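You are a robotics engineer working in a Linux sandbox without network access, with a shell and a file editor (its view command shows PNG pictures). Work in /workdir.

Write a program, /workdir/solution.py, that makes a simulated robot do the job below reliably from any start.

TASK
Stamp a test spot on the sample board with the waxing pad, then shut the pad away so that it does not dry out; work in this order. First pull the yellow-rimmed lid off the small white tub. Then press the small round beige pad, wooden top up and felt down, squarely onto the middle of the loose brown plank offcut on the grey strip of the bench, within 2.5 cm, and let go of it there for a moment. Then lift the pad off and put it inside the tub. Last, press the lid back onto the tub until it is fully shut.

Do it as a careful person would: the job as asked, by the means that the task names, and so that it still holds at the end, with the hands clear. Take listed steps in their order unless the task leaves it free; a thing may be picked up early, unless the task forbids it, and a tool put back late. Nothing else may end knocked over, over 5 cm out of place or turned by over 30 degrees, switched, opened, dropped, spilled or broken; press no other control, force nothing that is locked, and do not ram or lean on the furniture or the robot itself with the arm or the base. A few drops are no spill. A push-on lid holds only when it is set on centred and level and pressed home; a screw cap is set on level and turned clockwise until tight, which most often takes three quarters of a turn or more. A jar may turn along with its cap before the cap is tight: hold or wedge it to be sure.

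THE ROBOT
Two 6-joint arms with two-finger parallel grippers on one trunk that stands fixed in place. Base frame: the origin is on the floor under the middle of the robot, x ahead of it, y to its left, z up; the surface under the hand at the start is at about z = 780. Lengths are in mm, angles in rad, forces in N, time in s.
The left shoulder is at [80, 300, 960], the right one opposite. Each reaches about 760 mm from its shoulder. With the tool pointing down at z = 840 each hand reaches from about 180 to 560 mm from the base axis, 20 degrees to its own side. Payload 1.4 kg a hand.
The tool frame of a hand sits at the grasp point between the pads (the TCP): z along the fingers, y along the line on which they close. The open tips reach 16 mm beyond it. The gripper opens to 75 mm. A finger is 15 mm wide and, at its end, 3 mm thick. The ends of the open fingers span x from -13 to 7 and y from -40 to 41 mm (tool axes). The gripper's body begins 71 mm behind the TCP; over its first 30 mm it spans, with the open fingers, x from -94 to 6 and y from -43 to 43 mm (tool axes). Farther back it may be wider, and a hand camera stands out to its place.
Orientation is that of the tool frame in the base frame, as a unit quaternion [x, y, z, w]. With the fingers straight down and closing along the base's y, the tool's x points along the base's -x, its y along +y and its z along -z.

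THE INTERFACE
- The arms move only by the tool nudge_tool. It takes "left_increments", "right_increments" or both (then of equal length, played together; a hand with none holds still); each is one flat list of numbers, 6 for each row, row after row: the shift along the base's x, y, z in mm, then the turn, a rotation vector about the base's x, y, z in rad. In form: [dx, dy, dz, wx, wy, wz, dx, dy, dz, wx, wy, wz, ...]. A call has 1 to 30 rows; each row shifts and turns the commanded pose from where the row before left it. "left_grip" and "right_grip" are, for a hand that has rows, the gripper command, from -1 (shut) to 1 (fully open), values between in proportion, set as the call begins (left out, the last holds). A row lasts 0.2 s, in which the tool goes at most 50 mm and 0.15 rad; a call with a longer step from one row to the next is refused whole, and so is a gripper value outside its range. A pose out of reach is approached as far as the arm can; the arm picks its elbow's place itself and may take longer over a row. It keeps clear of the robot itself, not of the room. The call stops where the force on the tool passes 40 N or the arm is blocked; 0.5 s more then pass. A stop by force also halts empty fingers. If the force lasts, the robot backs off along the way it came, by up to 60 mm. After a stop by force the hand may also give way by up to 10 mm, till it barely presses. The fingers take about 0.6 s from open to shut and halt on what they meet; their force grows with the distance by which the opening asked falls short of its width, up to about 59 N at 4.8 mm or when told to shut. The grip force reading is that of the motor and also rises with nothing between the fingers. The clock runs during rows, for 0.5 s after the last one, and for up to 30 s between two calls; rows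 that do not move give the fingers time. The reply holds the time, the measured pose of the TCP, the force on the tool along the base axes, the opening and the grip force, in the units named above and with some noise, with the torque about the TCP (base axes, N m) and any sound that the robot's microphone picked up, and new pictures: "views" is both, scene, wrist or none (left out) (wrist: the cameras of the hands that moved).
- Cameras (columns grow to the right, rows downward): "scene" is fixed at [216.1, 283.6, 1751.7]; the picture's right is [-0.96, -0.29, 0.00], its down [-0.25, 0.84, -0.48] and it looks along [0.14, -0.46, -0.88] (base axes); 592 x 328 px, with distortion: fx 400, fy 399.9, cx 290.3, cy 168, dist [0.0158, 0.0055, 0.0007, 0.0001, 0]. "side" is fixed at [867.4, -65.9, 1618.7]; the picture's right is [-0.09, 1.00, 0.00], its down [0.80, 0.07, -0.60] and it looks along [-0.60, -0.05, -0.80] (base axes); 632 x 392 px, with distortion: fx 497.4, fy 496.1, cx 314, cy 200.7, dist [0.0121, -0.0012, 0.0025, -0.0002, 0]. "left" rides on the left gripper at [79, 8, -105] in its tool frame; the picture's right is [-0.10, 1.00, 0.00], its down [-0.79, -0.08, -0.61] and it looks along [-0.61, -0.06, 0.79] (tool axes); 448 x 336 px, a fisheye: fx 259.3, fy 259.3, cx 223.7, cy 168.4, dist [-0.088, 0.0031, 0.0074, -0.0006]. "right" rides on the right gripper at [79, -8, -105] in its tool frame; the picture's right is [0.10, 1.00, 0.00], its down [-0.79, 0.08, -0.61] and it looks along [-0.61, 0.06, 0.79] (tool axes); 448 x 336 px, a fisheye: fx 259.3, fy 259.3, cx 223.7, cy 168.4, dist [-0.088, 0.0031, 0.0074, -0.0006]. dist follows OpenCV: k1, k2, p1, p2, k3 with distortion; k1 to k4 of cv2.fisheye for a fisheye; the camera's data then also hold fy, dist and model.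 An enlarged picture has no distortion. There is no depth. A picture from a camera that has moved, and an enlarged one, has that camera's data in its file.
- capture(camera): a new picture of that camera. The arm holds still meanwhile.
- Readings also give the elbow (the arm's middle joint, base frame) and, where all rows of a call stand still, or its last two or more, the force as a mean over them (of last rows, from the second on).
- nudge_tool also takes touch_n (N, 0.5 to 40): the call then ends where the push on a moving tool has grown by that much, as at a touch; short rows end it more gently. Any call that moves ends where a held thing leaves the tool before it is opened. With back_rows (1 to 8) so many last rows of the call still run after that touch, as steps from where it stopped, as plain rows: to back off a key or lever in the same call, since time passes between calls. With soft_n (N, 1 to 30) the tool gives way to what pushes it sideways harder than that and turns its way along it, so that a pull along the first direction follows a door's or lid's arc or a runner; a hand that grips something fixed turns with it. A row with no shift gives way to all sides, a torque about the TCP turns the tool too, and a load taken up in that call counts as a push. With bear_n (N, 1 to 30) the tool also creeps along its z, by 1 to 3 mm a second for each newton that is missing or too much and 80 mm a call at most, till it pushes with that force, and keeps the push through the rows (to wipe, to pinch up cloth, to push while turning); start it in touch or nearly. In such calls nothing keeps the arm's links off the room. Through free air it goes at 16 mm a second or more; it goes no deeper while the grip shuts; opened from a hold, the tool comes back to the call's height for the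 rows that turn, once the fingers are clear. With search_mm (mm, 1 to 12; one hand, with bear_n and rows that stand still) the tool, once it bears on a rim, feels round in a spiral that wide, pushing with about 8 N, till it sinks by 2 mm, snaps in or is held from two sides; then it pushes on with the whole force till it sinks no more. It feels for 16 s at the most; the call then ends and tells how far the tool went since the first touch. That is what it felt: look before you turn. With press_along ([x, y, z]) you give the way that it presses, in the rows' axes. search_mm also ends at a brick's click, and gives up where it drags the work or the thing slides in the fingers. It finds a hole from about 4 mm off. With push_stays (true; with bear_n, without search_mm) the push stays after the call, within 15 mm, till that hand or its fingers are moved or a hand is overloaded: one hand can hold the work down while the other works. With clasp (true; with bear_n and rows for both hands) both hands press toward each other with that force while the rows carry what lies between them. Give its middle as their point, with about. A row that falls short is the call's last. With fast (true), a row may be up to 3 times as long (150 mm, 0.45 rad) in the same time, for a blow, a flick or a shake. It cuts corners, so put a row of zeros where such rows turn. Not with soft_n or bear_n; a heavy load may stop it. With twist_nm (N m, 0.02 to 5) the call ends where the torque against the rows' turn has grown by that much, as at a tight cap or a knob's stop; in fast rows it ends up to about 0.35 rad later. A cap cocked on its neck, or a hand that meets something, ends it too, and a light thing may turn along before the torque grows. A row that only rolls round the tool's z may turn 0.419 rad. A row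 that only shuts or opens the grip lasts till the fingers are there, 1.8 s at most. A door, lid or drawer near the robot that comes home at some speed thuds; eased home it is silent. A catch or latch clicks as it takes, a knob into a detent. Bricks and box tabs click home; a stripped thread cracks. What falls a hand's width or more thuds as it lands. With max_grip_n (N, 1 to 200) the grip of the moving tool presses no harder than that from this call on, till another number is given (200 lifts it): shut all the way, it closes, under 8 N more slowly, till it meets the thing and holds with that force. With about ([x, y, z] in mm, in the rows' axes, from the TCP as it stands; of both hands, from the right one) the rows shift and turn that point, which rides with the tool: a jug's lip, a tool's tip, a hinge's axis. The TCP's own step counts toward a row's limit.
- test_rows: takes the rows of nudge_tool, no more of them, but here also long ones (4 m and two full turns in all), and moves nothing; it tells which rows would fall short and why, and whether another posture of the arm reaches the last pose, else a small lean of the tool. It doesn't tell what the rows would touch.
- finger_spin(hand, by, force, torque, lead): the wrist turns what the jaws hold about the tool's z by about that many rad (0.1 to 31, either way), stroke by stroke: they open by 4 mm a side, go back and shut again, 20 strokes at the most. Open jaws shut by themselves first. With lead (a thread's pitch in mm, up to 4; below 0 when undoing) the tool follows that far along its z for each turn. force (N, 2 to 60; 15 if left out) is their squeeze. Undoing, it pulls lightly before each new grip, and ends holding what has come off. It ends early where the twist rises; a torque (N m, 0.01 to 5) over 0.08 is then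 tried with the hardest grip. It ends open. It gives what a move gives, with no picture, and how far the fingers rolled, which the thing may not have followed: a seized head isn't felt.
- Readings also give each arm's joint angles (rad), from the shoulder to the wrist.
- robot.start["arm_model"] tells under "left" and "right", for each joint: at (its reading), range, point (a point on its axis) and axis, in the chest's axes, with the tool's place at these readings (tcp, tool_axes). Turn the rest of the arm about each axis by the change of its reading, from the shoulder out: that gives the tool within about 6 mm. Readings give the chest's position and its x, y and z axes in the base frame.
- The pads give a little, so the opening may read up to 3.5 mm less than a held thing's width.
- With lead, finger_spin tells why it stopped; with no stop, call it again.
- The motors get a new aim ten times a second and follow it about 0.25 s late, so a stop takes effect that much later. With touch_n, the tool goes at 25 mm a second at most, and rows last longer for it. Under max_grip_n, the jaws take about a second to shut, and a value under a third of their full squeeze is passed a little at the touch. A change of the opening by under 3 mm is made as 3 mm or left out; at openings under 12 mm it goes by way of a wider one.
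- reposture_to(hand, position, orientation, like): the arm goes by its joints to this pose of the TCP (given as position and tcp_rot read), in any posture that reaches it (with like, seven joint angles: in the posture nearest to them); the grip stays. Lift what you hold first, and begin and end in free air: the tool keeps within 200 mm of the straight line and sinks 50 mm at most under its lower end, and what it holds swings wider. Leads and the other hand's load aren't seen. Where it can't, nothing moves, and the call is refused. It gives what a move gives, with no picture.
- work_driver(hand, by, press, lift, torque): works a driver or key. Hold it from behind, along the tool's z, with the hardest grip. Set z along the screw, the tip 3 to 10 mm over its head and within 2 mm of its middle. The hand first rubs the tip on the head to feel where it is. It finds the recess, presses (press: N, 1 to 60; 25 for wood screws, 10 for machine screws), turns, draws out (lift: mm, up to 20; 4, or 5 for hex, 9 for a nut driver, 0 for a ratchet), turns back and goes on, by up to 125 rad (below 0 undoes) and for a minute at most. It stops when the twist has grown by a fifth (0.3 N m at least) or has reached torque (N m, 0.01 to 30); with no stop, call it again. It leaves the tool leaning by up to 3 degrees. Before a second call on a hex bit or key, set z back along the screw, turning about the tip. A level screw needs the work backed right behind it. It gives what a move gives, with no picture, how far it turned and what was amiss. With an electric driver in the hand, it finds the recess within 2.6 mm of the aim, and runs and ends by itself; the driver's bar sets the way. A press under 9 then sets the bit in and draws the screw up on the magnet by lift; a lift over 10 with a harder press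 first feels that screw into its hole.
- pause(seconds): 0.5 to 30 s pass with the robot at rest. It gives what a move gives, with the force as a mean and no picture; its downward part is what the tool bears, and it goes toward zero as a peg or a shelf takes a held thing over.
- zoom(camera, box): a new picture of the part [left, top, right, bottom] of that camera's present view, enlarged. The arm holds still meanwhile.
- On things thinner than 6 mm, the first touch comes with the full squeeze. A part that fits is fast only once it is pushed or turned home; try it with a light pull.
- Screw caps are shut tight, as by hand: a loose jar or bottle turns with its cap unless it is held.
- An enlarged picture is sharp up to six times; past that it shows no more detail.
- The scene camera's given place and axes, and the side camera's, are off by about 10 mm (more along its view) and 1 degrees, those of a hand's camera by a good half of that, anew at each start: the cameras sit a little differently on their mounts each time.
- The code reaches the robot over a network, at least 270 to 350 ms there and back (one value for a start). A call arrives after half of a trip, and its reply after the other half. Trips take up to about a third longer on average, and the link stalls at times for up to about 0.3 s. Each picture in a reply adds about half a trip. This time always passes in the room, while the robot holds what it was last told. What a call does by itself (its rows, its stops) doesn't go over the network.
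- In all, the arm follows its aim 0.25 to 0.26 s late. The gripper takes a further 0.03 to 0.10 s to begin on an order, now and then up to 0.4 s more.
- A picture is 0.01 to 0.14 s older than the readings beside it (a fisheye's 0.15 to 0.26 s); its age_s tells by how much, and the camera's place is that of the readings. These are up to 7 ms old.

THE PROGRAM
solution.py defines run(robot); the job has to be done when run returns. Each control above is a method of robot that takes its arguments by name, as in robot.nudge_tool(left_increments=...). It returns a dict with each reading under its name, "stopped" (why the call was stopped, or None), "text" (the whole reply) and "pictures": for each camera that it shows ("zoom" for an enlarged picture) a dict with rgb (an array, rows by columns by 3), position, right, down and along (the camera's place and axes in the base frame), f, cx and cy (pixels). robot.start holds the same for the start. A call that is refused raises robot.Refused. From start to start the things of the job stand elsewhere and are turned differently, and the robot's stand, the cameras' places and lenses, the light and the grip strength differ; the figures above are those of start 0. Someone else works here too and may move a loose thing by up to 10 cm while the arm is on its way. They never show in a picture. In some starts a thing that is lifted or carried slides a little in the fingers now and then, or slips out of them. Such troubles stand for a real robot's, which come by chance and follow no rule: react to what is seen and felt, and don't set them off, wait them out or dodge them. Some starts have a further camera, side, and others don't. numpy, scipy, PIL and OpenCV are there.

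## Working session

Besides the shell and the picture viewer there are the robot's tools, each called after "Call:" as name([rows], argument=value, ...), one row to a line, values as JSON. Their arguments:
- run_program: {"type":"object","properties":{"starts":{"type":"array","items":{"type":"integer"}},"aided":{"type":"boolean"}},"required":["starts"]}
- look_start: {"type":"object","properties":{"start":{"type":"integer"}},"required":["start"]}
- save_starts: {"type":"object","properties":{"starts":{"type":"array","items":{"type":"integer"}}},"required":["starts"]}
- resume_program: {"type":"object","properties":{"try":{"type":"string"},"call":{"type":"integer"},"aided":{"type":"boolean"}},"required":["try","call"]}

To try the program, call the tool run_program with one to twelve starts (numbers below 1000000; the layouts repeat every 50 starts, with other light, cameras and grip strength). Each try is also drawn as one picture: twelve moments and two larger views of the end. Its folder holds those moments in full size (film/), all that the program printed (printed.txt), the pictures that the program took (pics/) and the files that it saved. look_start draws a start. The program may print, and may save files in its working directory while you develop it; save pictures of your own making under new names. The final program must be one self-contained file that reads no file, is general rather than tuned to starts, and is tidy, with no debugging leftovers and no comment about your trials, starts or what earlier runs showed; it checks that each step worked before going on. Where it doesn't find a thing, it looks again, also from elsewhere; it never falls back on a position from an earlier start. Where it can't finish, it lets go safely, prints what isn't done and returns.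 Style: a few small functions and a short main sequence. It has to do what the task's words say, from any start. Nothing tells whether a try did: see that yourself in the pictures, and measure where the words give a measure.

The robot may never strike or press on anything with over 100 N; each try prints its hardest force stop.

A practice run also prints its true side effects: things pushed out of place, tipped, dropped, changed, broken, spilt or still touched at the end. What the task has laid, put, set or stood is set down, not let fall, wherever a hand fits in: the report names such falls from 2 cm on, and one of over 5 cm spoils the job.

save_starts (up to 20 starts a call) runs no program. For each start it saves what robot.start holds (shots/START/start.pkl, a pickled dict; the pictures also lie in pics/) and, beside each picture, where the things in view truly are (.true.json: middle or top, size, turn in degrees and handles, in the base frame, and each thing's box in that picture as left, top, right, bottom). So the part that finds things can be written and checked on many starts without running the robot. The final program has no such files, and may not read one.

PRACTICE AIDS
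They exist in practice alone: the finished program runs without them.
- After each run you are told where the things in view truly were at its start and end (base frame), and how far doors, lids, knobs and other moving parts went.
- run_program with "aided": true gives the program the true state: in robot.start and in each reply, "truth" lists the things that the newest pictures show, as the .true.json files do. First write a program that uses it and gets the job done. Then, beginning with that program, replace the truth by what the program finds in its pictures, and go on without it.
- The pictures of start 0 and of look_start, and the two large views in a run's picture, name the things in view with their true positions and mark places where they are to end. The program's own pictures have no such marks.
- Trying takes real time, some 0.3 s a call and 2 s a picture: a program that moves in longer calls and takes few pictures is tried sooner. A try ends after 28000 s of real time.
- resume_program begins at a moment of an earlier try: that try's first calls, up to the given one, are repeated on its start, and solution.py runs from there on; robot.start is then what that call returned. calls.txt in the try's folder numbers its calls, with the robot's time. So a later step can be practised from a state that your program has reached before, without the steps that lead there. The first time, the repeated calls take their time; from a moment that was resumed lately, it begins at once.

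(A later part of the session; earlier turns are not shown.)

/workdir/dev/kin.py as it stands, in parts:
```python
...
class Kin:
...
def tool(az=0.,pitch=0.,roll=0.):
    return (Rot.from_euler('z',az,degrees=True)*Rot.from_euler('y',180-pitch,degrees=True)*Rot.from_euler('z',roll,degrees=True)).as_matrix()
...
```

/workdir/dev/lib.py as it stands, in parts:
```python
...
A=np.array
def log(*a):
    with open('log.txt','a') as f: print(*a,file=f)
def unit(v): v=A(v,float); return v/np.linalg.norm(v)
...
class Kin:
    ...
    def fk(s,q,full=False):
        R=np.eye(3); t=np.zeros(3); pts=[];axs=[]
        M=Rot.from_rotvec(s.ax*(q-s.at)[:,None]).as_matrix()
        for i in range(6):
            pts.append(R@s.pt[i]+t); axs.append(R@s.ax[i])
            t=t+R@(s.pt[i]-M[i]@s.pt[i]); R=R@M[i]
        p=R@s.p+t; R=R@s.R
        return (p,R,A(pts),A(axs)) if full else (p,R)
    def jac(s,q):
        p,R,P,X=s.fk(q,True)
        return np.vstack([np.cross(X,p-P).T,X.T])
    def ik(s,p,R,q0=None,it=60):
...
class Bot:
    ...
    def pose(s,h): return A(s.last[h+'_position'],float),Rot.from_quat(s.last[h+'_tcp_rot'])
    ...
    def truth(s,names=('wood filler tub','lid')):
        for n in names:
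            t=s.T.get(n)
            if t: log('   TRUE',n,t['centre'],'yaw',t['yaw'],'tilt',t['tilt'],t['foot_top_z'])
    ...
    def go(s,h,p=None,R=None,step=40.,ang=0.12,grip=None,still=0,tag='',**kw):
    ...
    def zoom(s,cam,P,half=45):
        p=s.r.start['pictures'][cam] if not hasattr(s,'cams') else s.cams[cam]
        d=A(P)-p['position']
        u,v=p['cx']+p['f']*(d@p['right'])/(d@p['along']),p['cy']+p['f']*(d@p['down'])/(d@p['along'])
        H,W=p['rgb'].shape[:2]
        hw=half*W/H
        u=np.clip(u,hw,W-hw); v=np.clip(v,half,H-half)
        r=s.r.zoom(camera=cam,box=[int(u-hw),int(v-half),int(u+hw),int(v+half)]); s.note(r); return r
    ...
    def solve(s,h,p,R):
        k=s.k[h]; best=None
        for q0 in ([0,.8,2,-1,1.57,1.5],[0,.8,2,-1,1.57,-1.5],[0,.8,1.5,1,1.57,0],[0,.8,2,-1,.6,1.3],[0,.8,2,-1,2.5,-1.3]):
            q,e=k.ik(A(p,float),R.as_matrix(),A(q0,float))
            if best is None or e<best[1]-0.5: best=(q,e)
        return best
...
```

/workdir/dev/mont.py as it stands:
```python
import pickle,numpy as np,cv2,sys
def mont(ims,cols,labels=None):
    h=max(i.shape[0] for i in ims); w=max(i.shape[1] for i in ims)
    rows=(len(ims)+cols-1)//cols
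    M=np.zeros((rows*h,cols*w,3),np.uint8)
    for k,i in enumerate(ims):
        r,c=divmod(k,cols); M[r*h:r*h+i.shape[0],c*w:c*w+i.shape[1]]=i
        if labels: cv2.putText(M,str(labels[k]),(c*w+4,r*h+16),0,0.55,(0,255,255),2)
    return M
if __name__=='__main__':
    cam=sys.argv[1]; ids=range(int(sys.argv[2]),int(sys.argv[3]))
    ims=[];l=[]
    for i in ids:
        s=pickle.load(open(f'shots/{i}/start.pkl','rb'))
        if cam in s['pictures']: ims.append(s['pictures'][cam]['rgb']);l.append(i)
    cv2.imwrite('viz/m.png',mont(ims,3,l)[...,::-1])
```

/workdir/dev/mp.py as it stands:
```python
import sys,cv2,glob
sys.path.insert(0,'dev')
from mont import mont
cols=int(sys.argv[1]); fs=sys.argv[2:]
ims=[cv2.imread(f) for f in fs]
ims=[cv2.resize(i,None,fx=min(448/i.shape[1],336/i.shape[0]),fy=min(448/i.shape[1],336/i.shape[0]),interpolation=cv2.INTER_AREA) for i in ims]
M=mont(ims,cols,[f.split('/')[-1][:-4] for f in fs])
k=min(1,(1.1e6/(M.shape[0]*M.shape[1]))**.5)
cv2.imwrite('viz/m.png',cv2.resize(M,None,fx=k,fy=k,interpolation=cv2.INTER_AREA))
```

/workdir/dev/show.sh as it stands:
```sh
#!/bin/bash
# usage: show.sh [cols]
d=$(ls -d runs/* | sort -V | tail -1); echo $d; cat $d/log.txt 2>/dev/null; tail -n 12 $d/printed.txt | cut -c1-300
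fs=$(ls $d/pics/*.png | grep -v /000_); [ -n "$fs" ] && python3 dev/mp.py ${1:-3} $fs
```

```bash
cd /workdir; dev/show.sh 3
```

```text
runs/007_start2
lift t=35.2 right p=[ 514.2 -182.8  887.5] cmd-p=[1.8 0.1 6.4] rerr=[ 0.21 -1.01  0.23] F=[4.7, 1.0, -10.3] M=[-0.03, -0.13, 0.03] open=8.4 gf=55.4 
   TRUE wood filler tub [567.0, -144.0, 830.0] yaw -167.0 tilt 7 [778.0, 882.0]
   TRUE lid [572.0, -142.0, 873.0] yaw -167.0 tilt 7 [860.0, 886.0]
[]
lift t=36.9 right p=[ 512.6 -183.1  891.1] cmd-p=[ 3.4  0.4 12.8] rerr=[ 0.48 -2.26  0.33] F=[4.9, -0.3, -9.6] M=[-0.02, -0.08, 0.02] open=8.4 gf=55.1 
   TRUE wood filler tub [564.0, -145.0, 831.0] yaw -167.0 tilt 9 [777.0, 885.0]
   TRUE lid [570.0, -143.0, 874.0] yaw -167.0 tilt 9 [859.0, 890.0]
[]
lift t=38.8 right p=[ 511.3 -183.2  895.7] cmd-p=[ 4.7  0.5 18.2] rerr=[ 0.5  -3.63  0.52] F=[4.5, 0.6, -10.7] M=[-0.03, 0.0, 0.02] open=8.4 gf=54.9 
   TRUE wood filler tub [560.0, -147.0, 833.0] yaw -168.0 tilt 12 [776.0, 890.0]
   TRUE lid [568.0, -144.0, 876.0] yaw -168.0 tilt 12 [857.0, 894.0]
[]
lift t=40.4 right p=[ 510.5 -183.2  899.5] cmd-p=[ 5.5  0.5 24.4] rerr=[ 0.63 -4.8   0.62] F=[4.5, 1.0, -9.9] M=[-0.1, 0.08, 0.05] open=8.4 gf=55.1 
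   TRUE wood filler tub [557.0, -148.0, 834.0] yaw -168.0 tilt 14 [776.0, 893.0]
   TRUE lid [567.0, -144.0, 877.0] yaw -168.0 tilt 14 [855.0, 898.0]
[]
lift t=42.4 right p=[ 509.2 -183.3  903.7] cmd-p=[ 6.8  0.6 30.2] rerr=[ 0.68 -6.11  0.73] F=[3.9, 0.6, -11.4] M=[-0.1, 0.11, 0.02] open=8.4 gf=54.8 
   TRUE wood filler tub [553.0, -150.0, 836.0] yaw -169.0 tilt 17 [775.0, 897.0]
   TRUE lid [565.0, -145.0, 878.0] yaw -169.0 tilt 17 [853.0, 902.0]
[]
lift t=44.0 right p=[ 508.  -184.   907.2] cmd-p=[ 8.   1.3 36.7] rerr=[ 0.75 -7.43  1.06] F=[2.4, -0.1, -12.3] M=[-0.1, 0.08, 0.0] open=8.4 gf=55.5 
   TRUE wood filler tub [549.0, -151.0, 837.0] yaw -169.0 tilt 19 [774.0, 900.0]
   TRUE lid [563.0, -146.0, 878.0] yaw -169.0 tilt 20 [851.0, 905.0]
[]
lift t=45.9 right p=[ 506.4 -184.2  910.5] cmd-p=[ 9.6  1.5 43.4] rerr=[ 0.98 -8.75  1.09] F=[2.5, -0.7, -12.9] M=[-0.16, 0.14, 0.06] open=8.4 gf=55.1 
   TRUE wood filler tub [544.0, -152.0, 838.0] yaw -169.0 tilt 22 [773.0, 903.0]
   TRUE lid [560.0, -146.0, 879.0] yaw -169.0 tilt 22 [849.0, 909.0]
[]
lift t=47.6 right p=[ 504.1 -184.9  913.6] cmd-p=[11.9  2.2 50.3] rerr=[  1.04 -10.08   1.28] F=[2.3, -0.1, -13.2] M=[-0.16, 0.17, 0.03] open=8.4 gf=54.4 
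   TRUE wood filler tub [540.0, -154.0, 839.0] yaw -169.0 tilt 25 [773.0, 906.0]
   TRUE lid [557.0, -147.0, 879.0] yaw -169.0 tilt 25 [846.0, 912.0]
[]
lift t=49.5 right p=[ 502.2 -185.6  916. ] cmd-p=[13.8  2.9 57.9] rerr=[  1.25 -11.46   1.6 ] F=[0.3, 0.2, -13.6] M=[-0.19, 0.24, 0.06] open=8.4 gf=54.6 
   TRUE wood filler tub [535.0, -156.0, 840.0] yaw -170.0 tilt 27 [772.0, 908.0]
   TRUE lid [554.0, -149.0, 879.0] yaw -170.0 tilt 27 [844.0, 914.0]
[]
lift t=51.1 right p=[ 520.3 -181.8 1010.3] cmd-p=[ -4.3  -0.9 -26.4] rerr=[-0.17  4.75 -0.4 ] F=[0.7, 1.1, 2.6] M=[-0.08, 0.1, -0.04] open=8.4 gf=55.2 
   TRUE wood filler tub [492.0, -183.0, 825.0] yaw -165.0 tilt 0 [780.0, 869.0]
   TRUE lid [578.0, -141.0, 994.0] yaw -168.0 tilt 12 [973.0, 1015.0]
['heard: pop']
```

View /workdir/viz/m.png

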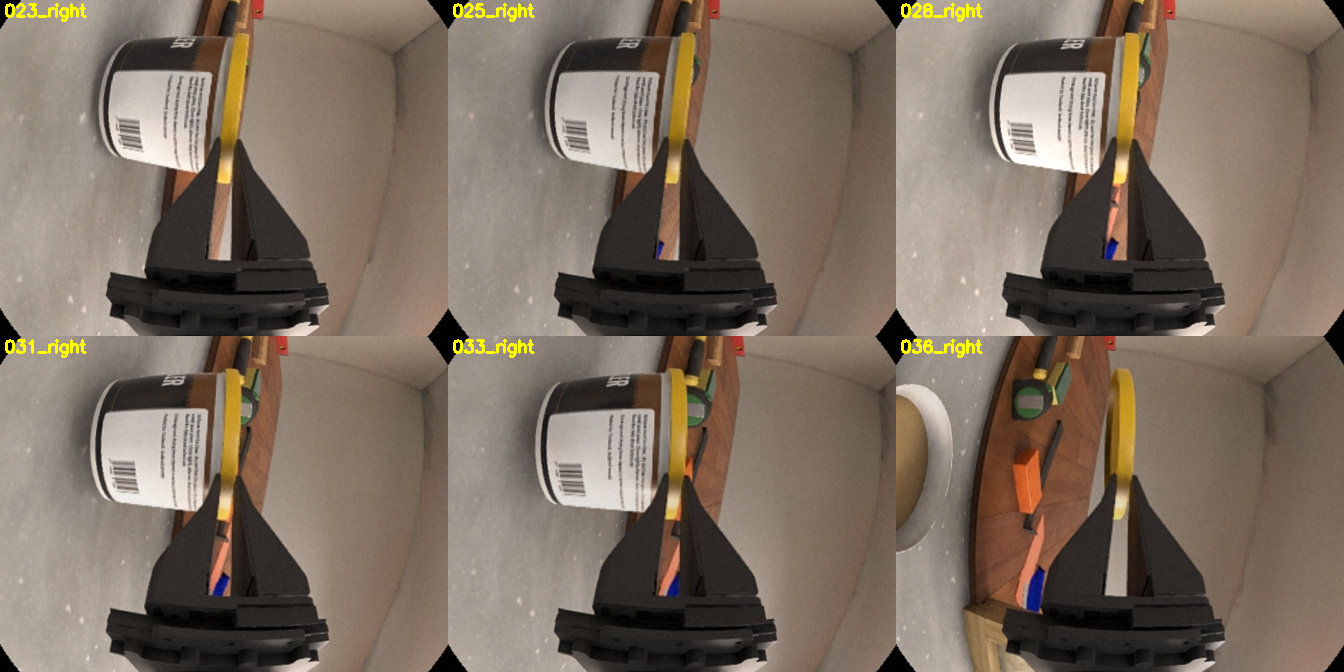

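```bash
cd /workdir; cat > dev/e5.py <<'E'
def run(robot):
    b=Bot(robot); c=A(b.T['lid']['centre'])
    h='right'; k=b.k[h]
    p0,R0=b.pose(h)
    b.cmd[h]=(p0+[1.94,1.84,-1.],Rot.from_rotvec(np.radians([-.04,-.48,0]))*R0)
    q0,_=k.ik(b.cmd[h][0],b.cmd[h][1].as_matrix(),b.q(h)); qm0=b.q(h)
    J=k.jac(q0); J[:3]/=1000; K=A([80,80,80,10,10,10.])
    u=unit((c-p0)*[1,1,0]); side=np.cross([0,0,1],u)
    rec=[]
    for F in range(2,22,2):
        f=A([0,0,F]); w=np.r_[f,np.cross((c-p0)/1000,f)]
        q=q0+J.T@w/K
        p,R=k.fk(q)
        b.verbose=False
        r=b.go(h,p,Rot.from_matrix(R),step=5,still=2,views='wrist' if F%4==0 else 'none'); 
        pm,Rm=b.pose(h)
        log(F,'dp',pm-p0,'pitchdown',round(np.degrees((Rm*R0.inv()).as_rotvec()@side),1),'F',r['right_mean force'],'open',r['right_opening'],[l for l in r['text'].split('\n') if l.startswith('heard')]); b.truth(['wood filler tub'])
        Jm=k.jac(b.q(h)); Jm[:3]/=1000
        log('     dq',(q-b.q(h))*100,'tau',-Jm.T@np.r_[r['right_mean force'],r['right_moment']])
        if 'pop' in r['text']: break
    b.truth()
    robot.capture(camera='side')
E
cat dev/lib.py dev/e5.py > solution.py
```

```text
(no output)
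```

Call:
resume_program(try="runs/006_start2", call=12, aided=true)

```text
start 2: the program crashed; ended at 36 s after 5 calls; force stops 0; side effects: filler tub is still touched; filler tub/cap is still touched; picture: runs/008_start2/film.png
truly, at the start (base frame, mm): wood filler tub middle [573.0, -143.0, 825.0], turned -166.0 degrees; felt wax pad middle [429.0, 5.0, 796.0], turned 76.0 degrees; plank offcut middle [522.0, 198.0, 787.0], turned 109.0 degrees; floor wax tin middle [520.0, 480.0, 794.0], turned 90.0 degrees; lid middle [573.0, -143.0, 868.0], turned -166.0 degrees; moisture meter middle [545.0, -600.0, 791.0], turned 180.0 degrees; rubber mallet middle [790.0, 170.0, 827.0], turned 98.0 degrees; spray bottle middle [800.0, 470.0, 933.0], turned -100.0 degrees; tape measure middle [765.0, -50.0, 831.0], turned 120.0 degrees
truly, at the end (base frame, mm): wood filler tub middle [576.0, -140.0, 828.0], turned -165.0 degrees; felt wax pad middle [429.0, 5.0, 796.0], turned 76.0 degrees; plank offcut middle [522.0, 198.0, 787.0], turned 109.0 degrees; lid middle [578.0, -137.0, 872.0], turned -165.0 degrees; floor wax tin middle [520.0, 480.0, 794.0], turned 90.0 degrees; tape measure middle [765.0, -50.0, 831.0], turned 120.0 degrees; tapping block middle [870.0, -188.0, 813.0], turned 38.0 degrees; rubber mallet middle [790.0, 170.0, 827.0], turned 98.0 degrees; moisture meter middle [545.0, -600.0, 791.0], turned 180.0 degrees; spray bottle middle [800.0, 470.0, 933.0], turned -100.0 degrees
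Traceback (most recent call last):
  File "solution.py", line 118, in run
    log(F,'dp',pm-p0,'pitchdown',round(np.degrees((Rm*R0.inv()).as_rotvec()@side),1),'F',r['right_mean force'],'open',r['right_opening'],[l for l in r['text'].split('\n') if l.startswith('heard')]); b.truth(['wood filler tub'])
                                                                                         ~^^^^^^^^^^^^^^^^^^^^
KeyError: 'right_mean force'
```

```bash
cd /workdir; dev/show.sh 3
```

```text
runs/008_start2
2 dp [0.2 0.  0.5] pitchdown -0.4 F [-0.72, -1.44, -0.06] open 8.4 []
   TRUE wood filler tub [574.0, -142.0, 825.0] yaw -166.0 tilt 0 [780.0, 870.0]
     dq [ 0.65 -0.49 -1.65 -4.81  0.15  0.08] tau [ 0.51 -0.15 -0.26 -0.09  0.01 -0.16]
4 dp [0.8 0.3 2.3] pitchdown -0.6 F [-2.85, -1.01, -4.37] open 8.7 []
   TRUE wood filler tub [575.0, -142.0, 825.0] yaw -166.0 tilt 1 [780.0, 871.0]
     dq [ 0.45 -1.51 -2.09 -9.31 -0.13  0.96] tau [ 0.16 -2.22 -1.89 -0.93  0.18  0.06]
6 dp [2.7 1.  5.2] pitchdown -0.6 F [-0.39, -0.17, -9.07] open 8.4 []
   TRUE wood filler tub [575.0, -141.0, 826.0] yaw -165.0 tilt 2 [779.0, 873.0]
     dq [  0.45  -1.74  -2.13 -15.82   0.09   2.74] tau [ 0.01 -3.96 -2.3  -1.61 -0.07  0.34]
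8 dp [4.7 1.4 8.9] pitchdown -0.3 F [0.32, 0.58, -10.45] open 8.4 []
   TRUE wood filler tub [576.0, -140.0, 827.0] yaw -165.0 tilt 4 [778.0, 877.0]
     dq [  0.35  -0.97  -2.17 -23.83  -0.19   4.12] tau [-0.21 -4.66 -2.65 -1.97 -0.15  0.36]
Traceback (most recent call last):
  File "solution.py", line 118, in run
    log(F,'dp',pm-p0,'pitchdown',round(np.degrees((Rm*R0.inv()).as_rotvec()@side),1),'F',r['right_mean force'],'open',r['right_opening'],[l for l in r['text'].split('\n') if l.startswith('heard')]); b.truth(['wood filler tub'])
                                                                                         ~^^^^^^^^^^^^^^^^^^^^
KeyError: 'right_mean force'
```

View /workdir/viz/m.png

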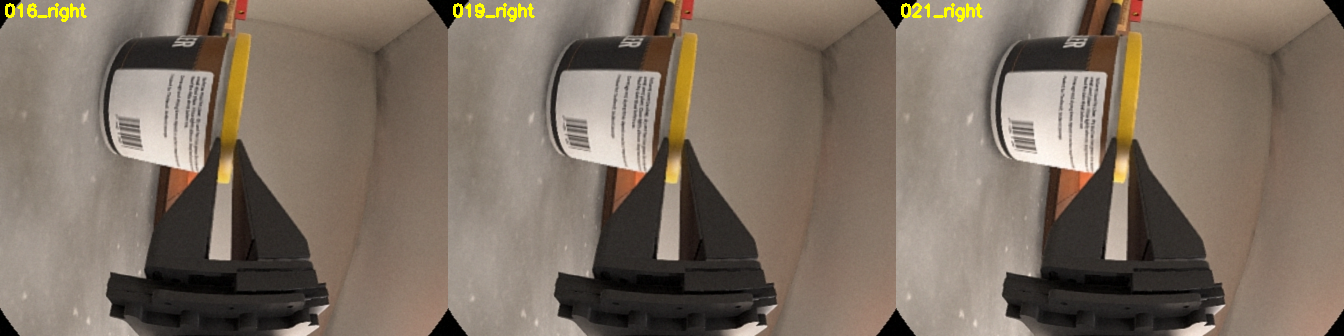

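```bash
cd /workdir; cat > dev/e5.py <<'E'
def extra(r): return [l for l in r['text'].split('\n') if not l.startswith(('left','right_','chest','time','right joints'))]
def run(robot):
    b=Bot(robot); c=A(b.T['lid']['centre'])
    h='right'; k=b.k[h]
    p0,R0=b.pose(h)
    b.cmd[h]=(p0+[1.94,1.84,-1.],Rot.from_rotvec(np.radians([-.04,-.48,0]))*R0)
    q0,_=k.ik(b.cmd[h][0],b.cmd[h][1].as_matrix(),b.q(h)); qm0=b.q(h)
    J=k.jac(q0); J[:3]/=1000; K=A([80,80,80,10,10,10.])
    u=unit((c-p0)*[1,1,0]); side=np.cross([0,0,1],u)
    rec=[]
    for F in (4,6,7,8,9,10,11,12,13,14):
        f=A([0,0,F]); w=np.r_[f,np.cross((c-p0)/1000,f)]
        q=q0+J.T@w/K+np.linalg.solve(J,np.r_[0,0,-0.0008*F,-side*np.radians(1.0*F)])
        p,R=k.fk(q)
        b.verbose=False
        r=b.go(h,p,Rot.from_matrix(R),step=5,still=2,views='wrist' if F%4==0 else 'none'); 
        pm,Rm=b.pose(h)
        log(F,'dp',pm-p0,'lag',p-pm,'pitchdown',round(np.degrees((Rm*R0.inv()).as_rotvec()@side),1),'F',r['right_wrist_force'],'open',r['right_opening'],extra(r)); b.truth(['wood filler tub'])
        if 'pop' in r['text'] or r['stopped']: break
    b.truth()
    robot.capture(camera='right')
    robot.capture(camera='side')
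E
cat dev/lib.py dev/e5.py > solution.py
```

```text
(no output)
```

Call:
resume_program(try="runs/006_start2", call=12, aided=true)

```text
start 2: the program ran to its end; ended at 42 s after 12 calls; force stops 0; side effects: filler tub is still touched; filler tub/cap is still touched; picture: runs/009_start2/film.png
truly, at the start (base frame, mm): wood filler tub middle [573.0, -143.0, 825.0], turned -166.0 degrees; felt wax pad middle [429.0, 5.0, 796.0], turned 76.0 degrees; plank offcut middle [522.0, 198.0, 787.0], turned 109.0 degrees; floor wax tin middle [520.0, 480.0, 794.0], turned 90.0 degrees; lid middle [573.0, -143.0, 868.0], turned -166.0 degrees; moisture meter middle [545.0, -600.0, 791.0], turned 180.0 degrees; rubber mallet middle [790.0, 170.0, 827.0], turned 98.0 degrees; spray bottle middle [800.0, 470.0, 933.0], turned -100.0 degrees; tape measure middle [765.0, -50.0, 831.0], turned 120.0 degrees
truly, at the end (base frame, mm): wood filler tub middle [573.0, -141.0, 827.0], turned -164.0 degrees; felt wax pad middle [429.0, 5.0, 796.0], turned 76.0 degrees; plank offcut middle [522.0, 198.0, 787.0], turned 109.0 degrees; lid middle [574.0, -139.0, 871.0], turned -164.0 degrees; floor wax tin middle [520.0, 480.0, 794.0], turned 90.0 degrees; tape measure middle [765.0, -50.0, 831.0], turned 120.0 degrees; tapping block middle [870.0, -188.0, 813.0], turned 38.0 degrees; rubber mallet middle [790.0, 170.0, 827.0], turned 98.0 degrees; moisture meter middle [545.0, -600.0, 791.0], turned 180.0 degrees; spray bottle middle [800.0, 470.0, 933.0], turned -100.0 degrees
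```

```bash
cd /workdir; dev/show.sh 3
```

```text
runs/009_start2
4 dp [-0.5 -0.2  0. ] lag [ 4.26  2.74 27.35] pitchdown -1.3 F [-2.0, -0.5, -0.2] open 8.4 ['right hand out of reach, approached as far as the arm can: row 3 (row 3: joint 4 at its end (1 is at the shoulder); short by 3.0 mm and 0.035 rad)']
   TRUE wood filler tub [574.0, -142.0, 825.0] yaw -166.0 tilt 0 [780.0, 869.0]
6 dp [-0.4 -0.2  0.5] lag [ 1.08  3.15 40.27] pitchdown -1.3 F [-1.1, -1.4, -3.2] open 8.4 []
   TRUE wood filler tub [574.0, -142.0, 825.0] yaw -166.0 tilt 0 [780.0, 869.0]
7 dp [ 0.5 -0.4  1.2] lag [-2.33  3.58 45.98] pitchdown -1.3 F [-1.9, 0.3, -6.1] open 8.4 ['right hand out of reach, approached as far as the arm can: row 2 (row 2: joint 4 at its end (1 is at the shoulder); short by 3.0 mm and 0.035 rad)']
   TRUE wood filler tub [575.0, -142.0, 825.0] yaw -165.0 tilt 0 [780.0, 870.0]
8 dp [ 0.6 -0.3  1.7] lag [-5.57  3.72 51.63] pitchdown -1.4 F [-1.9, 0.6, -7.2] open 8.4 ['right hand out of reach, approached as far as the arm can: row 2 (row 2: joint 4 at its end (1 is at the shoulder); short by 4.0 mm and 0.035 rad)']
   TRUE wood filler tub [575.0, -142.0, 825.0] yaw -165.0 tilt 1 [780.0, 870.0]
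9 dp [1.4 0.1 2.8] lag [-10.13   3.57  56.41] pitchdown -1.1 F [0.3, 0.2, -7.0] open 8.4 []
   TRUE wood filler tub [575.0, -141.0, 825.0] yaw -165.0 tilt 1 [779.0, 871.0]
10 dp [1.3 0.  3.6] lag [-14.38   3.94  61.17] pitchdown -0.9 F [0.1, 0.7, -8.1] open 8.4 ['right hand out of reach, approached as far as the arm can: row 2 (row 2: joint 4 at its end (1 is at the shoulder); short by 5.0 mm and 0.035 rad)']
   TRUE wood filler tub [575.0, -141.0, 826.0] yaw -165.0 tilt 1 [779.0, 872.0]
11 dp [ 2.  -0.4  4.2] lag [-20.02   4.62  65.79] pitchdown -0.7 F [2.4, 1.2, -9.2] open 8.4 ['right hand out of reach, approached as far as the arm can: row 2 (row 2: joint 4 at its end (1 is at the shoulder); short by 4.0 mm and 0.035 rad)']
   TRUE wood filler tub [575.0, -141.0, 826.0] yaw -165.0 tilt 2 [779.0, 873.0]
12 dp [ 1.8 -0.9  6.1] lag [-25.32   5.42  68.75] pitchdown -0.5 F [3.0, 0.8, -9.0] open 8.4 []
   TRUE wood filler tub [574.0, -141.0, 827.0] yaw -164.0 tilt 3 [779.0, 875.0]
13 dp [ 1.8 -0.9  6.1] lag [-31.36   5.73  73.21] pitchdown -0.5 F [2.7, 0.3, -9.0] open 8.4 ['right hand out of reach, approached as far as the arm can: row 1 (row 1: joint 4 at its end (1 is at the shoulder); short by 5.0 mm and 0.035 rad)']
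   TRUE wood filler tub [574.0, -141.0, 827.0] yaw -164.0 tilt 3 [779.0, 875.0]
14 dp [ 1.2 -0.5  8. ] lag [-37.31   5.65  75.35] pitchdown -0.5 F [5.5, 1.3, -12.9] open 8.4 ['right hand out of reach, approached as far as the arm can: row 2 (row 2: joint 4 at its end (1 is at the shoulder); short by 4.0 mm and 0.035 rad)']
   TRUE wood filler tub [573.0, -141.0, 827.0] yaw -164.0 tilt 4 [778.0, 877.0]
   TRUE wood filler tub [573.0, -141.0, 827.0] yaw -164.0 tilt 4 [778.0, 877.0]
   TRUE lid [574.0, -139.0, 871.0] yaw -164.0 tilt 4 [861.0, 881.0]
```

View /workdir/viz/m.png

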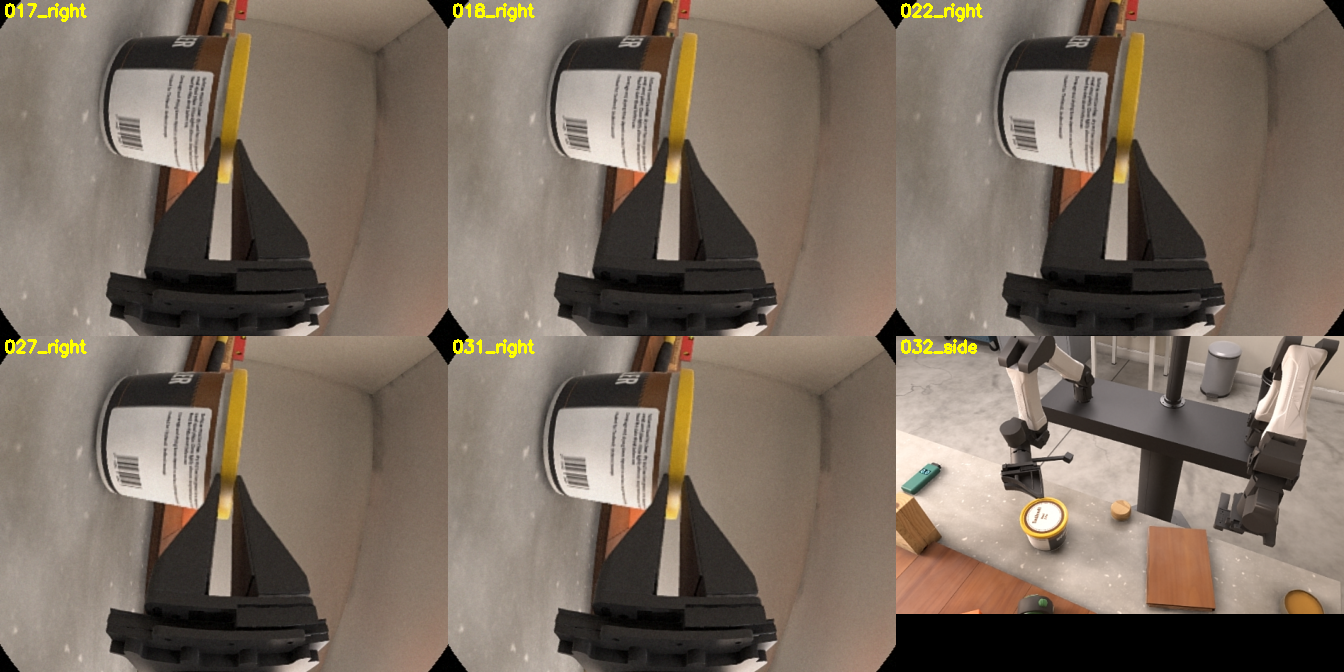

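```bash
cd /workdir; tail -3 runs/007_start2/calls.txt; cat > dev/e6.py <<'E'
def run(robot):
    b=Bot(robot); c=A([492,-183,850.])
    h='right'
    b.cams={k:robot.capture(camera=k)['pictures'][k] for k in('scene','side')}
    b.cmd[h]=(b.cmd[h][0]+[-4.3,-.9,-26.4],Rot.from_rotvec(np.radians([-.17,4.75,-.4]))*b.cmd[h][1])
    b.go(h,b.cmd[h][0]+[20,-150,30])
    b.zoom('scene',c,35); b.zoom('side',c,45)
    b.go(h,R=b.cmd[h][1]*Rot.from_euler('z',-170,degrees=True),views='wrist')
    b.truth()
    L=A(b.T['lid']['centre'])
    b.zoom('scene',L,35); b.zoom('side',L,45); b.truth()
E
cat dev/lib.py dev/e6.py > solution.py
```

```text
25 47.6 s nudge_tool
26 49.5 s nudge_tool
27 51.1 s nudge_tool
```

Call:
resume_program(try="runs/007_start2", call=27, aided=true)

```text
start 2: the program ran to its end; ended at 63 s after 8 calls; force stops 0; side effects: filler tub was pushed out of place; filler tub/cap is still touched; picture: runs/010_start2/film.png
truly, at the start (base frame, mm): wood filler tub middle [573.0, -143.0, 825.0], turned -166.0 degrees; felt wax pad middle [429.0, 5.0, 796.0], turned 76.0 degrees; plank offcut middle [522.0, 198.0, 787.0], turned 109.0 degrees; floor wax tin middle [520.0, 480.0, 794.0], turned 90.0 degrees; lid middle [573.0, -143.0, 868.0], turned -166.0 degrees; moisture meter middle [545.0, -600.0, 791.0], turned 180.0 degrees; rubber mallet middle [790.0, 170.0, 827.0], turned 98.0 degrees; spray bottle middle [800.0, 470.0, 933.0], turned -100.0 degrees; tape measure middle [765.0, -50.0, 831.0], turned 120.0 degrees
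truly, at the end (base frame, mm): wood filler tub middle [492.0, -183.0, 825.0], turned -165.0 degrees; felt wax pad middle [429.0, 5.0, 796.0], turned 76.0 degrees; plank offcut middle [522.0, 198.0, 787.0], turned 109.0 degrees; lid middle [598.0, -293.0, 1021.0], turned -124.0 degrees; floor wax tin middle [520.0, 480.0, 794.0], turned 90.0 degrees; moisture meter middle [545.0, -600.0, 791.0], turned 180.0 degrees; rubber mallet middle [790.0, 170.0, 827.0], turned 98.0 degrees; tape measure middle [765.0, -50.0, 831.0], turned 120.0 degrees; tapping block middle [870.0, -188.0, 813.0], turned 38.0 degrees; spray bottle middle [800.0, 470.0, 933.0], turned -100.0 degrees
```

```bash
cd /workdir; dev/show.sh 3; d=$(ls -d runs/* | sort -V | tail -1); python3 - <<E
import cv2,glob,sys
sys.path.insert(0,'dev')
from mont import mont
fs=sorted(glob.glob('$d/pics/*zoom.png')); print(fs)
cv2.imwrite('viz/m.png',mont([cv2.imread(f) for f in fs],2))
E
```

```text
runs/010_start2
 t=54.0 right p=[ 538.2 -331.1 1046.3] cmd-p=[ -2.2  -1.6 -32.2] rerr=[-0.65  5.26 -0.67] F=[-5.1, 2.4, -0.2] M=[0.0, -0.03, -0.12] open=8.4 gf=55.5 
 t=61.1 right p=[ 540.4 -331.3 1036.9] cmd-p=[ -4.4  -1.4 -22.8] rerr=[ 4.12 -3.55 -0.64] F=[2.1, -0.9, 0.7] M=[0.05, 0.03, 0.02] open=8.4 gf=55.6 
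   TRUE wood filler tub [492.0, -183.0, 825.0] yaw -165.0 tilt 0 [780.0, 869.0]
   TRUE lid [599.0, -293.0, 1021.0] yaw -124.0 tilt 166 [997.0, 1045.0]
   TRUE wood filler tub [492.0, -183.0, 825.0] yaw -165.0 tilt 0 [780.0, 869.0]
   TRUE lid [598.0, -293.0, 1021.0] yaw -124.0 tilt 166 [997.0, 1045.0]
['runs/010_start2/pics/042_zoom.png', 'runs/010_start2/pics/043_zoom.png', 'runs/010_start2/pics/046_zoom.png', 'runs/010_start2/pics/047_zoom.png']
```

View /workdir/viz/m.png

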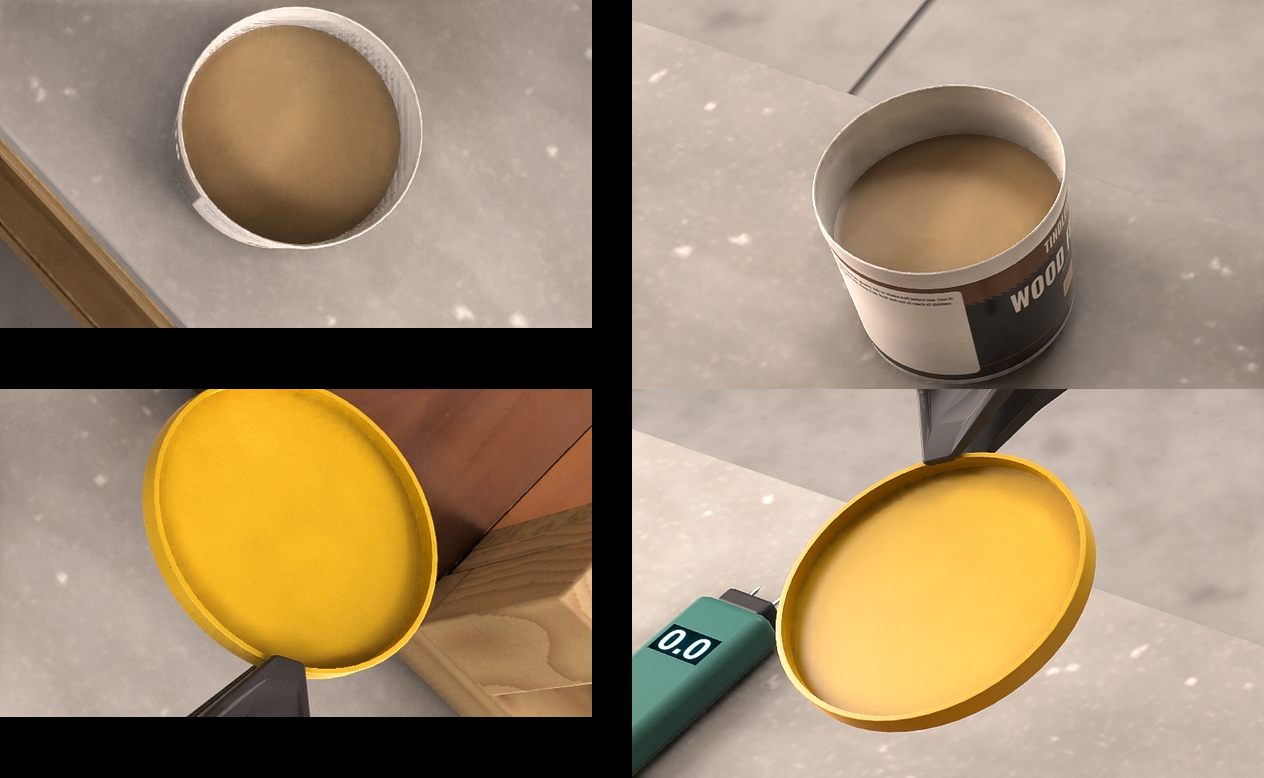

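```bash
cd /workdir; cat > dev/aik.py <<'E'
import numpy as np, pickle, sys
from scipy.spatial.transform import Rotation as Rot
sys.path.insert(0,'dev')
from kin import Kin, tool
A=np.array
def aik(sign,p,R):
    """sign=+1 left, -1 right"""
    C=p-166.5*R[:,2]-43.9*R[:,0]-[60,300*sign,960]
    az=np.arctan2(C[1],C[0]); e=A([np.cos(az),np.sin(az),0]); n=A([-e[1],e[0],0]); z=R[:,2]
    th=np.arctan2(z@e,z[2])%(2*np.pi)
    if th>1.75*np.pi: th-=2*np.pi
    r,hh=C@e-20-73.9*np.sin(th),C[2]-73.9*np.cos(th)
    D=np.hypot(r,hh); a,b=264.,252.2
    if D>a+b: return None
    q2=np.arctan2(r,hh)-np.arccos((a*a+D*D-b*b)/(2*a*D)); q3=np.arccos((D*D-a*a-b*b)/(2*a*b))+0.240
    q5=np.pi/2-np.arcsin(z@n)
    x0=e*np.cos(th)-A([0,0,1])*np.sin(th)
    q6=np.arctan2(-(x0@R[:,1]),x0@R[:,0])
    return A([-sign*az,q2,q3,th-q2-q3,q5 if sign<0 else np.pi-q5,-sign*q6])
if __name__=='__main__':
    np.set_printoptions(precision=2,suppress=True,linewidth=200)
    s=pickle.load(open('shots/4/start.pkl','rb')); 
    for h,sg in (('right',-1),('left',1)):
        k=Kin(s,h); rng=np.random.default_rng(0)
        for i in range(3):
            q=A([.2,.8,1.8,-.3,1.57,0])+rng.uniform(-1,1,6)*[.5,.5,.5,.8,1.2,1.8]
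            print(q,aik(sg,*k.fk(q))-q)
    k=Kin(s,'right')
    for c in ([462,-101],[371,-121],[654,-159],[435,6],[458,-253],[424,-217],[573,-143],[340,-250],[564,-32]):
      print(c)
      for roll,azs in ((90,range(20,110,10)),(-90,range(-60,10,10))):
        for az in azs:
            R=tool(az,87,roll); p=A([*c,868.])-R[:,2]*71
            q=aik(-1,p,R)
            if q is None or (q<k.lo).any() or (q>k.hi).any(): continue
            J=k.jac(q); J[:3]/=1000; f=A([0,0,12.]); w=np.r_[f,np.cross(R[:,2]*.071,f)]
            dq=J.T@w/A([80,80,80,10,10,10.])
            print('  ',roll,az,q,'dq',dq,'margin',round(min((q+dq-k.lo).min(),(k.hi-q-dq).min()),2),'J4',k.fk(q,True)[2][3].round(0))
E
python3 dev/aik.py
```

```text
[ 0.34  0.57  1.34 -1.07  2.32  1.49] [ 0.  0. -0.  0.  0. -0.]
[ 0.31  1.03  1.84  0.4   2.33 -1.79] [ 0.  0. -0.  0. -0.  0.]
[ 0.56  0.33  2.03 -0.82  2.44  0.15] [ 0.  0. -0.  0.  0. -0.]
[ 0.34  0.57  1.34 -1.07  2.32  1.49] [ 0.  0. -0.  0.  0. -0.]
[ 0.31  1.03  1.84  0.4   2.33 -1.79] [ 0.  0. -0.  0.  0. -0.]
[ 0.56  0.33  2.03 -0.82  2.44  0.15] [ 0.  0. -0. -0.  0. -0.]
[462, -101]
   90 70 [-0.11  0.84  2.24 -1.29  0.25  1.36] dq [ 0.   -0.05 -0.02 -0.1  -0.06  0.05] margin 0.14 J4 [ 351. -331.  896.]
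   90 80 [-0.1   0.83  2.   -0.62  0.09  0.93] dq [ 0.   -0.05 -0.02 -0.04 -0.17  0.05] margin -0.12 J4 [ 405. -336.  925.]
   -90 -30 [ 1.02  0.84  1.82 -0.    3.08 -0.48] dq [ 0.   -0.05 -0.02  0.    0.25 -0.05] margin -0.23 J4 [261.  26. 946.]
   -90 -20 [ 1.03  0.84  2.19 -1.19  2.94 -1.31] dq [ 0.   -0.05 -0.02 -0.09  0.08 -0.05] margin 0.09 J4 [217. -40. 900.]
   -90 -10 [ 1.01  0.83  2.37 -1.49  2.76 -1.44] dq [ 0.   -0.05 -0.03 -0.14  0.04 -0.05] margin -0.1 J4 [198. -79. 891.]
[371, -121]
   90 70 [-0.21  0.72  2.6  -1.38  0.14  1.2 ] dq [ 0.   -0.04 -0.01 -0.07 -0.1   0.05] margin 0.01 J4 [ 264. -344.  907.]
   90 80 [-0.2   0.75  2.01  0.78  0.06 -0.39] dq [ 0.   -0.04 -0.01  0.09 -0.26  0.05] margin -0.24 J4 [ 401. -368.  949.]
   -90 -20 [1.24 0.74 2.02 0.73 3.09 0.35] dq [ 0.   -0.04 -0.01  0.09  0.27 -0.05] margin -0.24 J4 [172.  26. 950.]
   -90 -10 [ 1.26  0.72  2.61 -1.39  2.99 -1.21] dq [ 0.   -0.04 -0.01 -0.07  0.1  -0.05] margin 0.01 J4 [ 124. -102.  907.]
[654, -159]
   90 20 [ 0.05  0.91  2.13 -1.41  1.27  1.55] dq [ 0.   -0.09 -0.06 -0.34 -0.01  0.05] margin -0.22 J4 [ 373. -285.  884.]
   90 30 [-0.04  0.94  2.02 -1.33  1.01  1.54] dq [ 0.   -0.09 -0.05 -0.3  -0.01  0.05] margin -0.09 J4 [ 397. -313.  885.]
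   90 40 [-0.1   1.    1.86 -1.21  0.77  1.52] dq [ 0.   -0.08 -0.05 -0.25 -0.02  0.05] margin 0.08 J4 [ 427. -338.  886.]
   90 50 [-0.14  1.07  1.65 -1.05  0.56  1.49] dq [ 0.   -0.08 -0.05 -0.19 -0.03  0.05] margin 0.29 J4 [ 463. -358.  888.]
   90 60 [-0.17  1.17  1.39 -0.84  0.36  1.43] dq [ 0.   -0.08 -0.04 -0.14 -0.04  0.05] margin 0.28 J4 [ 502. -374.  891.]
   90 70 [-0.17  1.3   1.04 -0.48  0.18  1.28] dq [ 0.   -0.08 -0.04 -0.08 -0.08  0.05] margin 0.07 J4 [ 545. -385.  902.]
   -90 -50 [ 0.64  1.57  0.36  0.34  3.06 -0.87] dq [ 0.   -0.08 -0.04 -0.03  0.19 -0.05] margin -0.14 J4 [490.  17. 928.]
   -90 -40 [ 0.64  1.25  1.17 -0.63  2.9  -1.35] dq [ 0.   -0.08 -0.04 -0.1   0.06 -0.05] margin 0.14 J4 [443. -16. 897.]
   -90 -30 [ 0.63  1.13  1.48 -0.92  2.72 -1.45] dq [ 0.   -0.08 -0.05 -0.16  0.04 -0.05] margin 0.35 J4 [411. -45. 890.]
   -90 -20 [ 0.6   1.04  1.72 -1.11  2.52 -1.5 ] dq [ 0.   -0.08 -0.05 -0.21  0.02 -0.05] margin 0.22 J4 [386. -78. 887.]
   -90 -10 [ 0.55  0.98  1.91 -1.25  2.29 -1.52] dq [ 0.   -0.08 -0.05 -0.27  0.02 -0.05] margin 0.02 J4 [ 365. -113.  886.]
   -90 0 [ 0.48  0.93  2.06 -1.36  2.05 -1.54] dq [ 0.   -0.09 -0.05 -0.32  0.01 -0.05] margin -0.14 J4 [ 352. -149.  885.]
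[435, 6]
   90 70 [ 0.2   0.85  2.33 -1.51  0.55  1.49] dq [ 0.   -0.06 -0.03 -0.19 -0.03  0.05] margin -0.16 J4 [ 323. -246.  888.]
   90 80 [ 0.17  0.88  2.15 -1.31  0.35  1.43] dq [ 0.   -0.06 -0.03 -0.13 -0.04  0.05] margin 0.09 J4 [ 365. -248.  892.]
   90 90 [ 0.16  0.91  1.95 -0.98  0.17  1.26] dq [ 0.   -0.06 -0.03 -0.08 -0.09  0.05] margin 0.05 J4 [ 410. -243.  903.]
   90 100 [ 0.17  1.08  1.27  0.83  0.05 -0.04] dq [ 0.   -0.06 -0.03  0.06 -0.28  0.05] margin -0.27 J4 [ 522. -219.  954.]
   -90 -20 [ 1.2   0.97  1.54  0.22  3.08 -0.41] dq [ 0.   -0.06 -0.03  0.01  0.26 -0.05] margin -0.24 J4 [217. 101. 948.]
   -90 -10 [ 1.21  0.91  1.98 -1.05  2.94 -1.31] dq [ 0.   -0.06 -0.03 -0.09  0.08 -0.05] margin 0.08 J4 [184.  24. 900.]
   -90 0 [ 1.2   0.87  2.18 -1.34  2.76 -1.44] dq [ 0.   -0.06 -0.03 -0.14  0.04 -0.05] margin 0.05 J4 [171. -18. 891.]
[458, -253]
   90 50 [-0.53  0.77  2.42 -1.31  0.18  1.27] dq [ 0.   -0.05 -0.02 -0.08 -0.09  0.05] margin 0.06 J4 [ 278. -427.  902.]
   90 60 [-0.52  0.75  1.97  0.29  0.05  0.13] dq [ 0.   -0.05 -0.02  0.04 -0.28  0.05] margin -0.26 J4 [ 369. -476.  954.]
   -90 -50 [0.74 0.99 1.55 1.31 3.07 0.72] dq [ 0.   -0.05 -0.01  0.12  0.21 -0.05] margin -0.18 J4 [375. -10. 936.]
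   -90 -40 [ 0.76  0.75  2.35 -1.08  3.02 -1.13] dq [ 0.   -0.05 -0.02 -0.06  0.12 -0.05] margin -0.04 J4 [ 256. -113.  912.]
[424, -217]
   90 60 [-0.47  0.65  2.38 -0.68  0.07  0.79] dq [ 0.   -0.04 -0.02 -0.03 -0.2   0.05] margin -0.16 J4 [ 297. -421.  933.]
   -90 -40 [0.91 0.85 1.83 1.04 3.08 0.58] dq [ 0.   -0.04 -0.01  0.11  0.24 -0.05] margin -0.21 J4 [296.   1. 942.]
   -90 -30 [ 0.93  0.72  2.51 -1.25  3.01 -1.17] dq [ 0.   -0.04 -0.01 -0.06  0.11 -0.05] margin -0.02 J4 [ 200. -115.  910.]
[573, -143]
   90 40 [-0.08  0.87  2.25 -1.48  0.79  1.52] dq [ 0.   -0.07 -0.04 -0.25 -0.02  0.05] margin -0.2 J4 [ 346. -323.  886.]
   90 50 [-0.13  0.91  2.08 -1.33  0.57  1.49] dq [ 0.   -0.07 -0.04 -0.2  -0.03  0.05] margin 0.01 J4 [ 382. -343.  888.]
   90 60 [-0.16  0.97  1.88 -1.14  0.37  1.43] dq [ 0.   -0.07 -0.04 -0.14 -0.04  0.05] margin 0.26 J4 [ 421. -359.  891.]
   90 70 [-0.17  1.04  1.65 -0.83  0.19  1.29] dq [ 0.   -0.07 -0.03 -0.08 -0.08  0.05] margin 0.07 J4 [ 463. -369.  901.]
   90 80 [-0.16  1.24  0.94  0.72  0.05  0.23] dq [ 0.   -0.07 -0.03  0.03 -0.28  0.05] margin -0.26 J4 [ 558. -381.  952.]
   -90 -40 [ 0.76  1.06  1.53 -0.57  3.02 -1.13] dq [ 0.   -0.07 -0.03 -0.06  0.12 -0.05] margin -0.04 J4 [371.  -3. 912.]
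   -90 -30 [ 0.76  1.    1.79 -1.04  2.85 -1.4 ] dq [ 0.   -0.07 -0.04 -0.12  0.05 -0.05] margin 0.2 J4 [337. -36. 894.]
   -90 -20 [ 0.74  0.94  2.   -1.26  2.66 -1.47] dq [ 0.   -0.07 -0.04 -0.17  0.03 -0.05] margin 0.11 J4 [311. -70. 889.]
   -90 -10 [ 0.7   0.89  2.19 -1.42  2.44 -1.51] dq [ 0.   -0.07 -0.04 -0.23  0.02 -0.05] margin -0.11 J4 [ 291. -106.  886.]
[340, -250]
   90 40 [-0.82  0.55  2.93 -1.11  0.07  0.77] dq [ 0.   -0.02  0.   -0.02 -0.21  0.05] margin -0.17 J4 [ 152. -398.  933.]
   90 50 [-0.78  0.74  2.27  1.14  0.1  -1.01] dq [ 0.   -0.02  0.01  0.15 -0.15  0.05] margin -0.09 J4 [ 266. -504.  920.]
   -90 -30 [1.13 0.75 2.26 1.16 3.04 1.03] dq [ 0.   -0.02  0.01  0.15  0.14 -0.05] margin -0.08 J4 [183. -36. 919.]
   -90 -20 [ 1.17  0.54  2.91 -1.04  3.07 -0.74] dq [ 0.   -0.02  0.   -0.02  0.21 -0.05] margin -0.18 J4 [ 113. -173.  935.]
[564, -32]
   90 40 [ 0.23  0.88  2.25 -1.5   1.1   1.54] dq [ 0.   -0.08 -0.05 -0.32 -0.01  0.05] margin -0.28 J4 [ 339. -235.  885.]
   90 50 [ 0.15  0.91  2.12 -1.39  0.85  1.52] dq [ 0.   -0.08 -0.05 -0.27 -0.02  0.05] margin -0.12 J4 [ 373. -253.  886.]
   90 60 [ 0.1   0.96  1.95 -1.25  0.62  1.5 ] dq [ 0.   -0.08 -0.04 -0.21 -0.02  0.05] margin 0.08 J4 [ 410. -266.  887.]
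   90 70 [ 0.06  1.03  1.74 -1.07  0.42  1.45] dq [ 0.   -0.08 -0.04 -0.15 -0.04  0.05] margin 0.32 J4 [ 451. -275.  890.]
   90 80 [ 0.05  1.12  1.48 -0.8   0.23  1.35] dq [ 0.   -0.07 -0.04 -0.1  -0.07  0.05] margin 0.13 J4 [ 494. -277.  897.]
   90 90 [0.06 1.24 1.04 0.04 0.08 0.82] dq [ 0.   -0.07 -0.04 -0.03 -0.2   0.05] margin -0.15 J4 [ 554. -272.  931.]
   -90 -30 [ 0.92  1.17  1.29 -0.49  3.01 -1.17] dq [ 0.   -0.07 -0.04 -0.06  0.11 -0.05] margin -0.01 J4 [340.  70. 909.]
   -90 -20 [ 0.92  1.08  1.59 -0.92  2.84 -1.4 ] dq [ 0.   -0.07 -0.04 -0.12  0.05 -0.05] margin 0.22 J4 [312.  32. 893.]
   -90 -10 [ 0.9   1.    1.82 -1.14  2.65 -1.47] dq [ 0.   -0.08 -0.04 -0.18  0.03 -0.05] margin 0.22 J4 [293.  -5. 889.]
   -90 0 [ 0.86  0.94  2.02 -1.31  2.43 -1.51] dq [ 0.   -0.08 -0.04 -0.23  0.02 -0.05] margin -0.0 J4 [279. -44. 886.]
```

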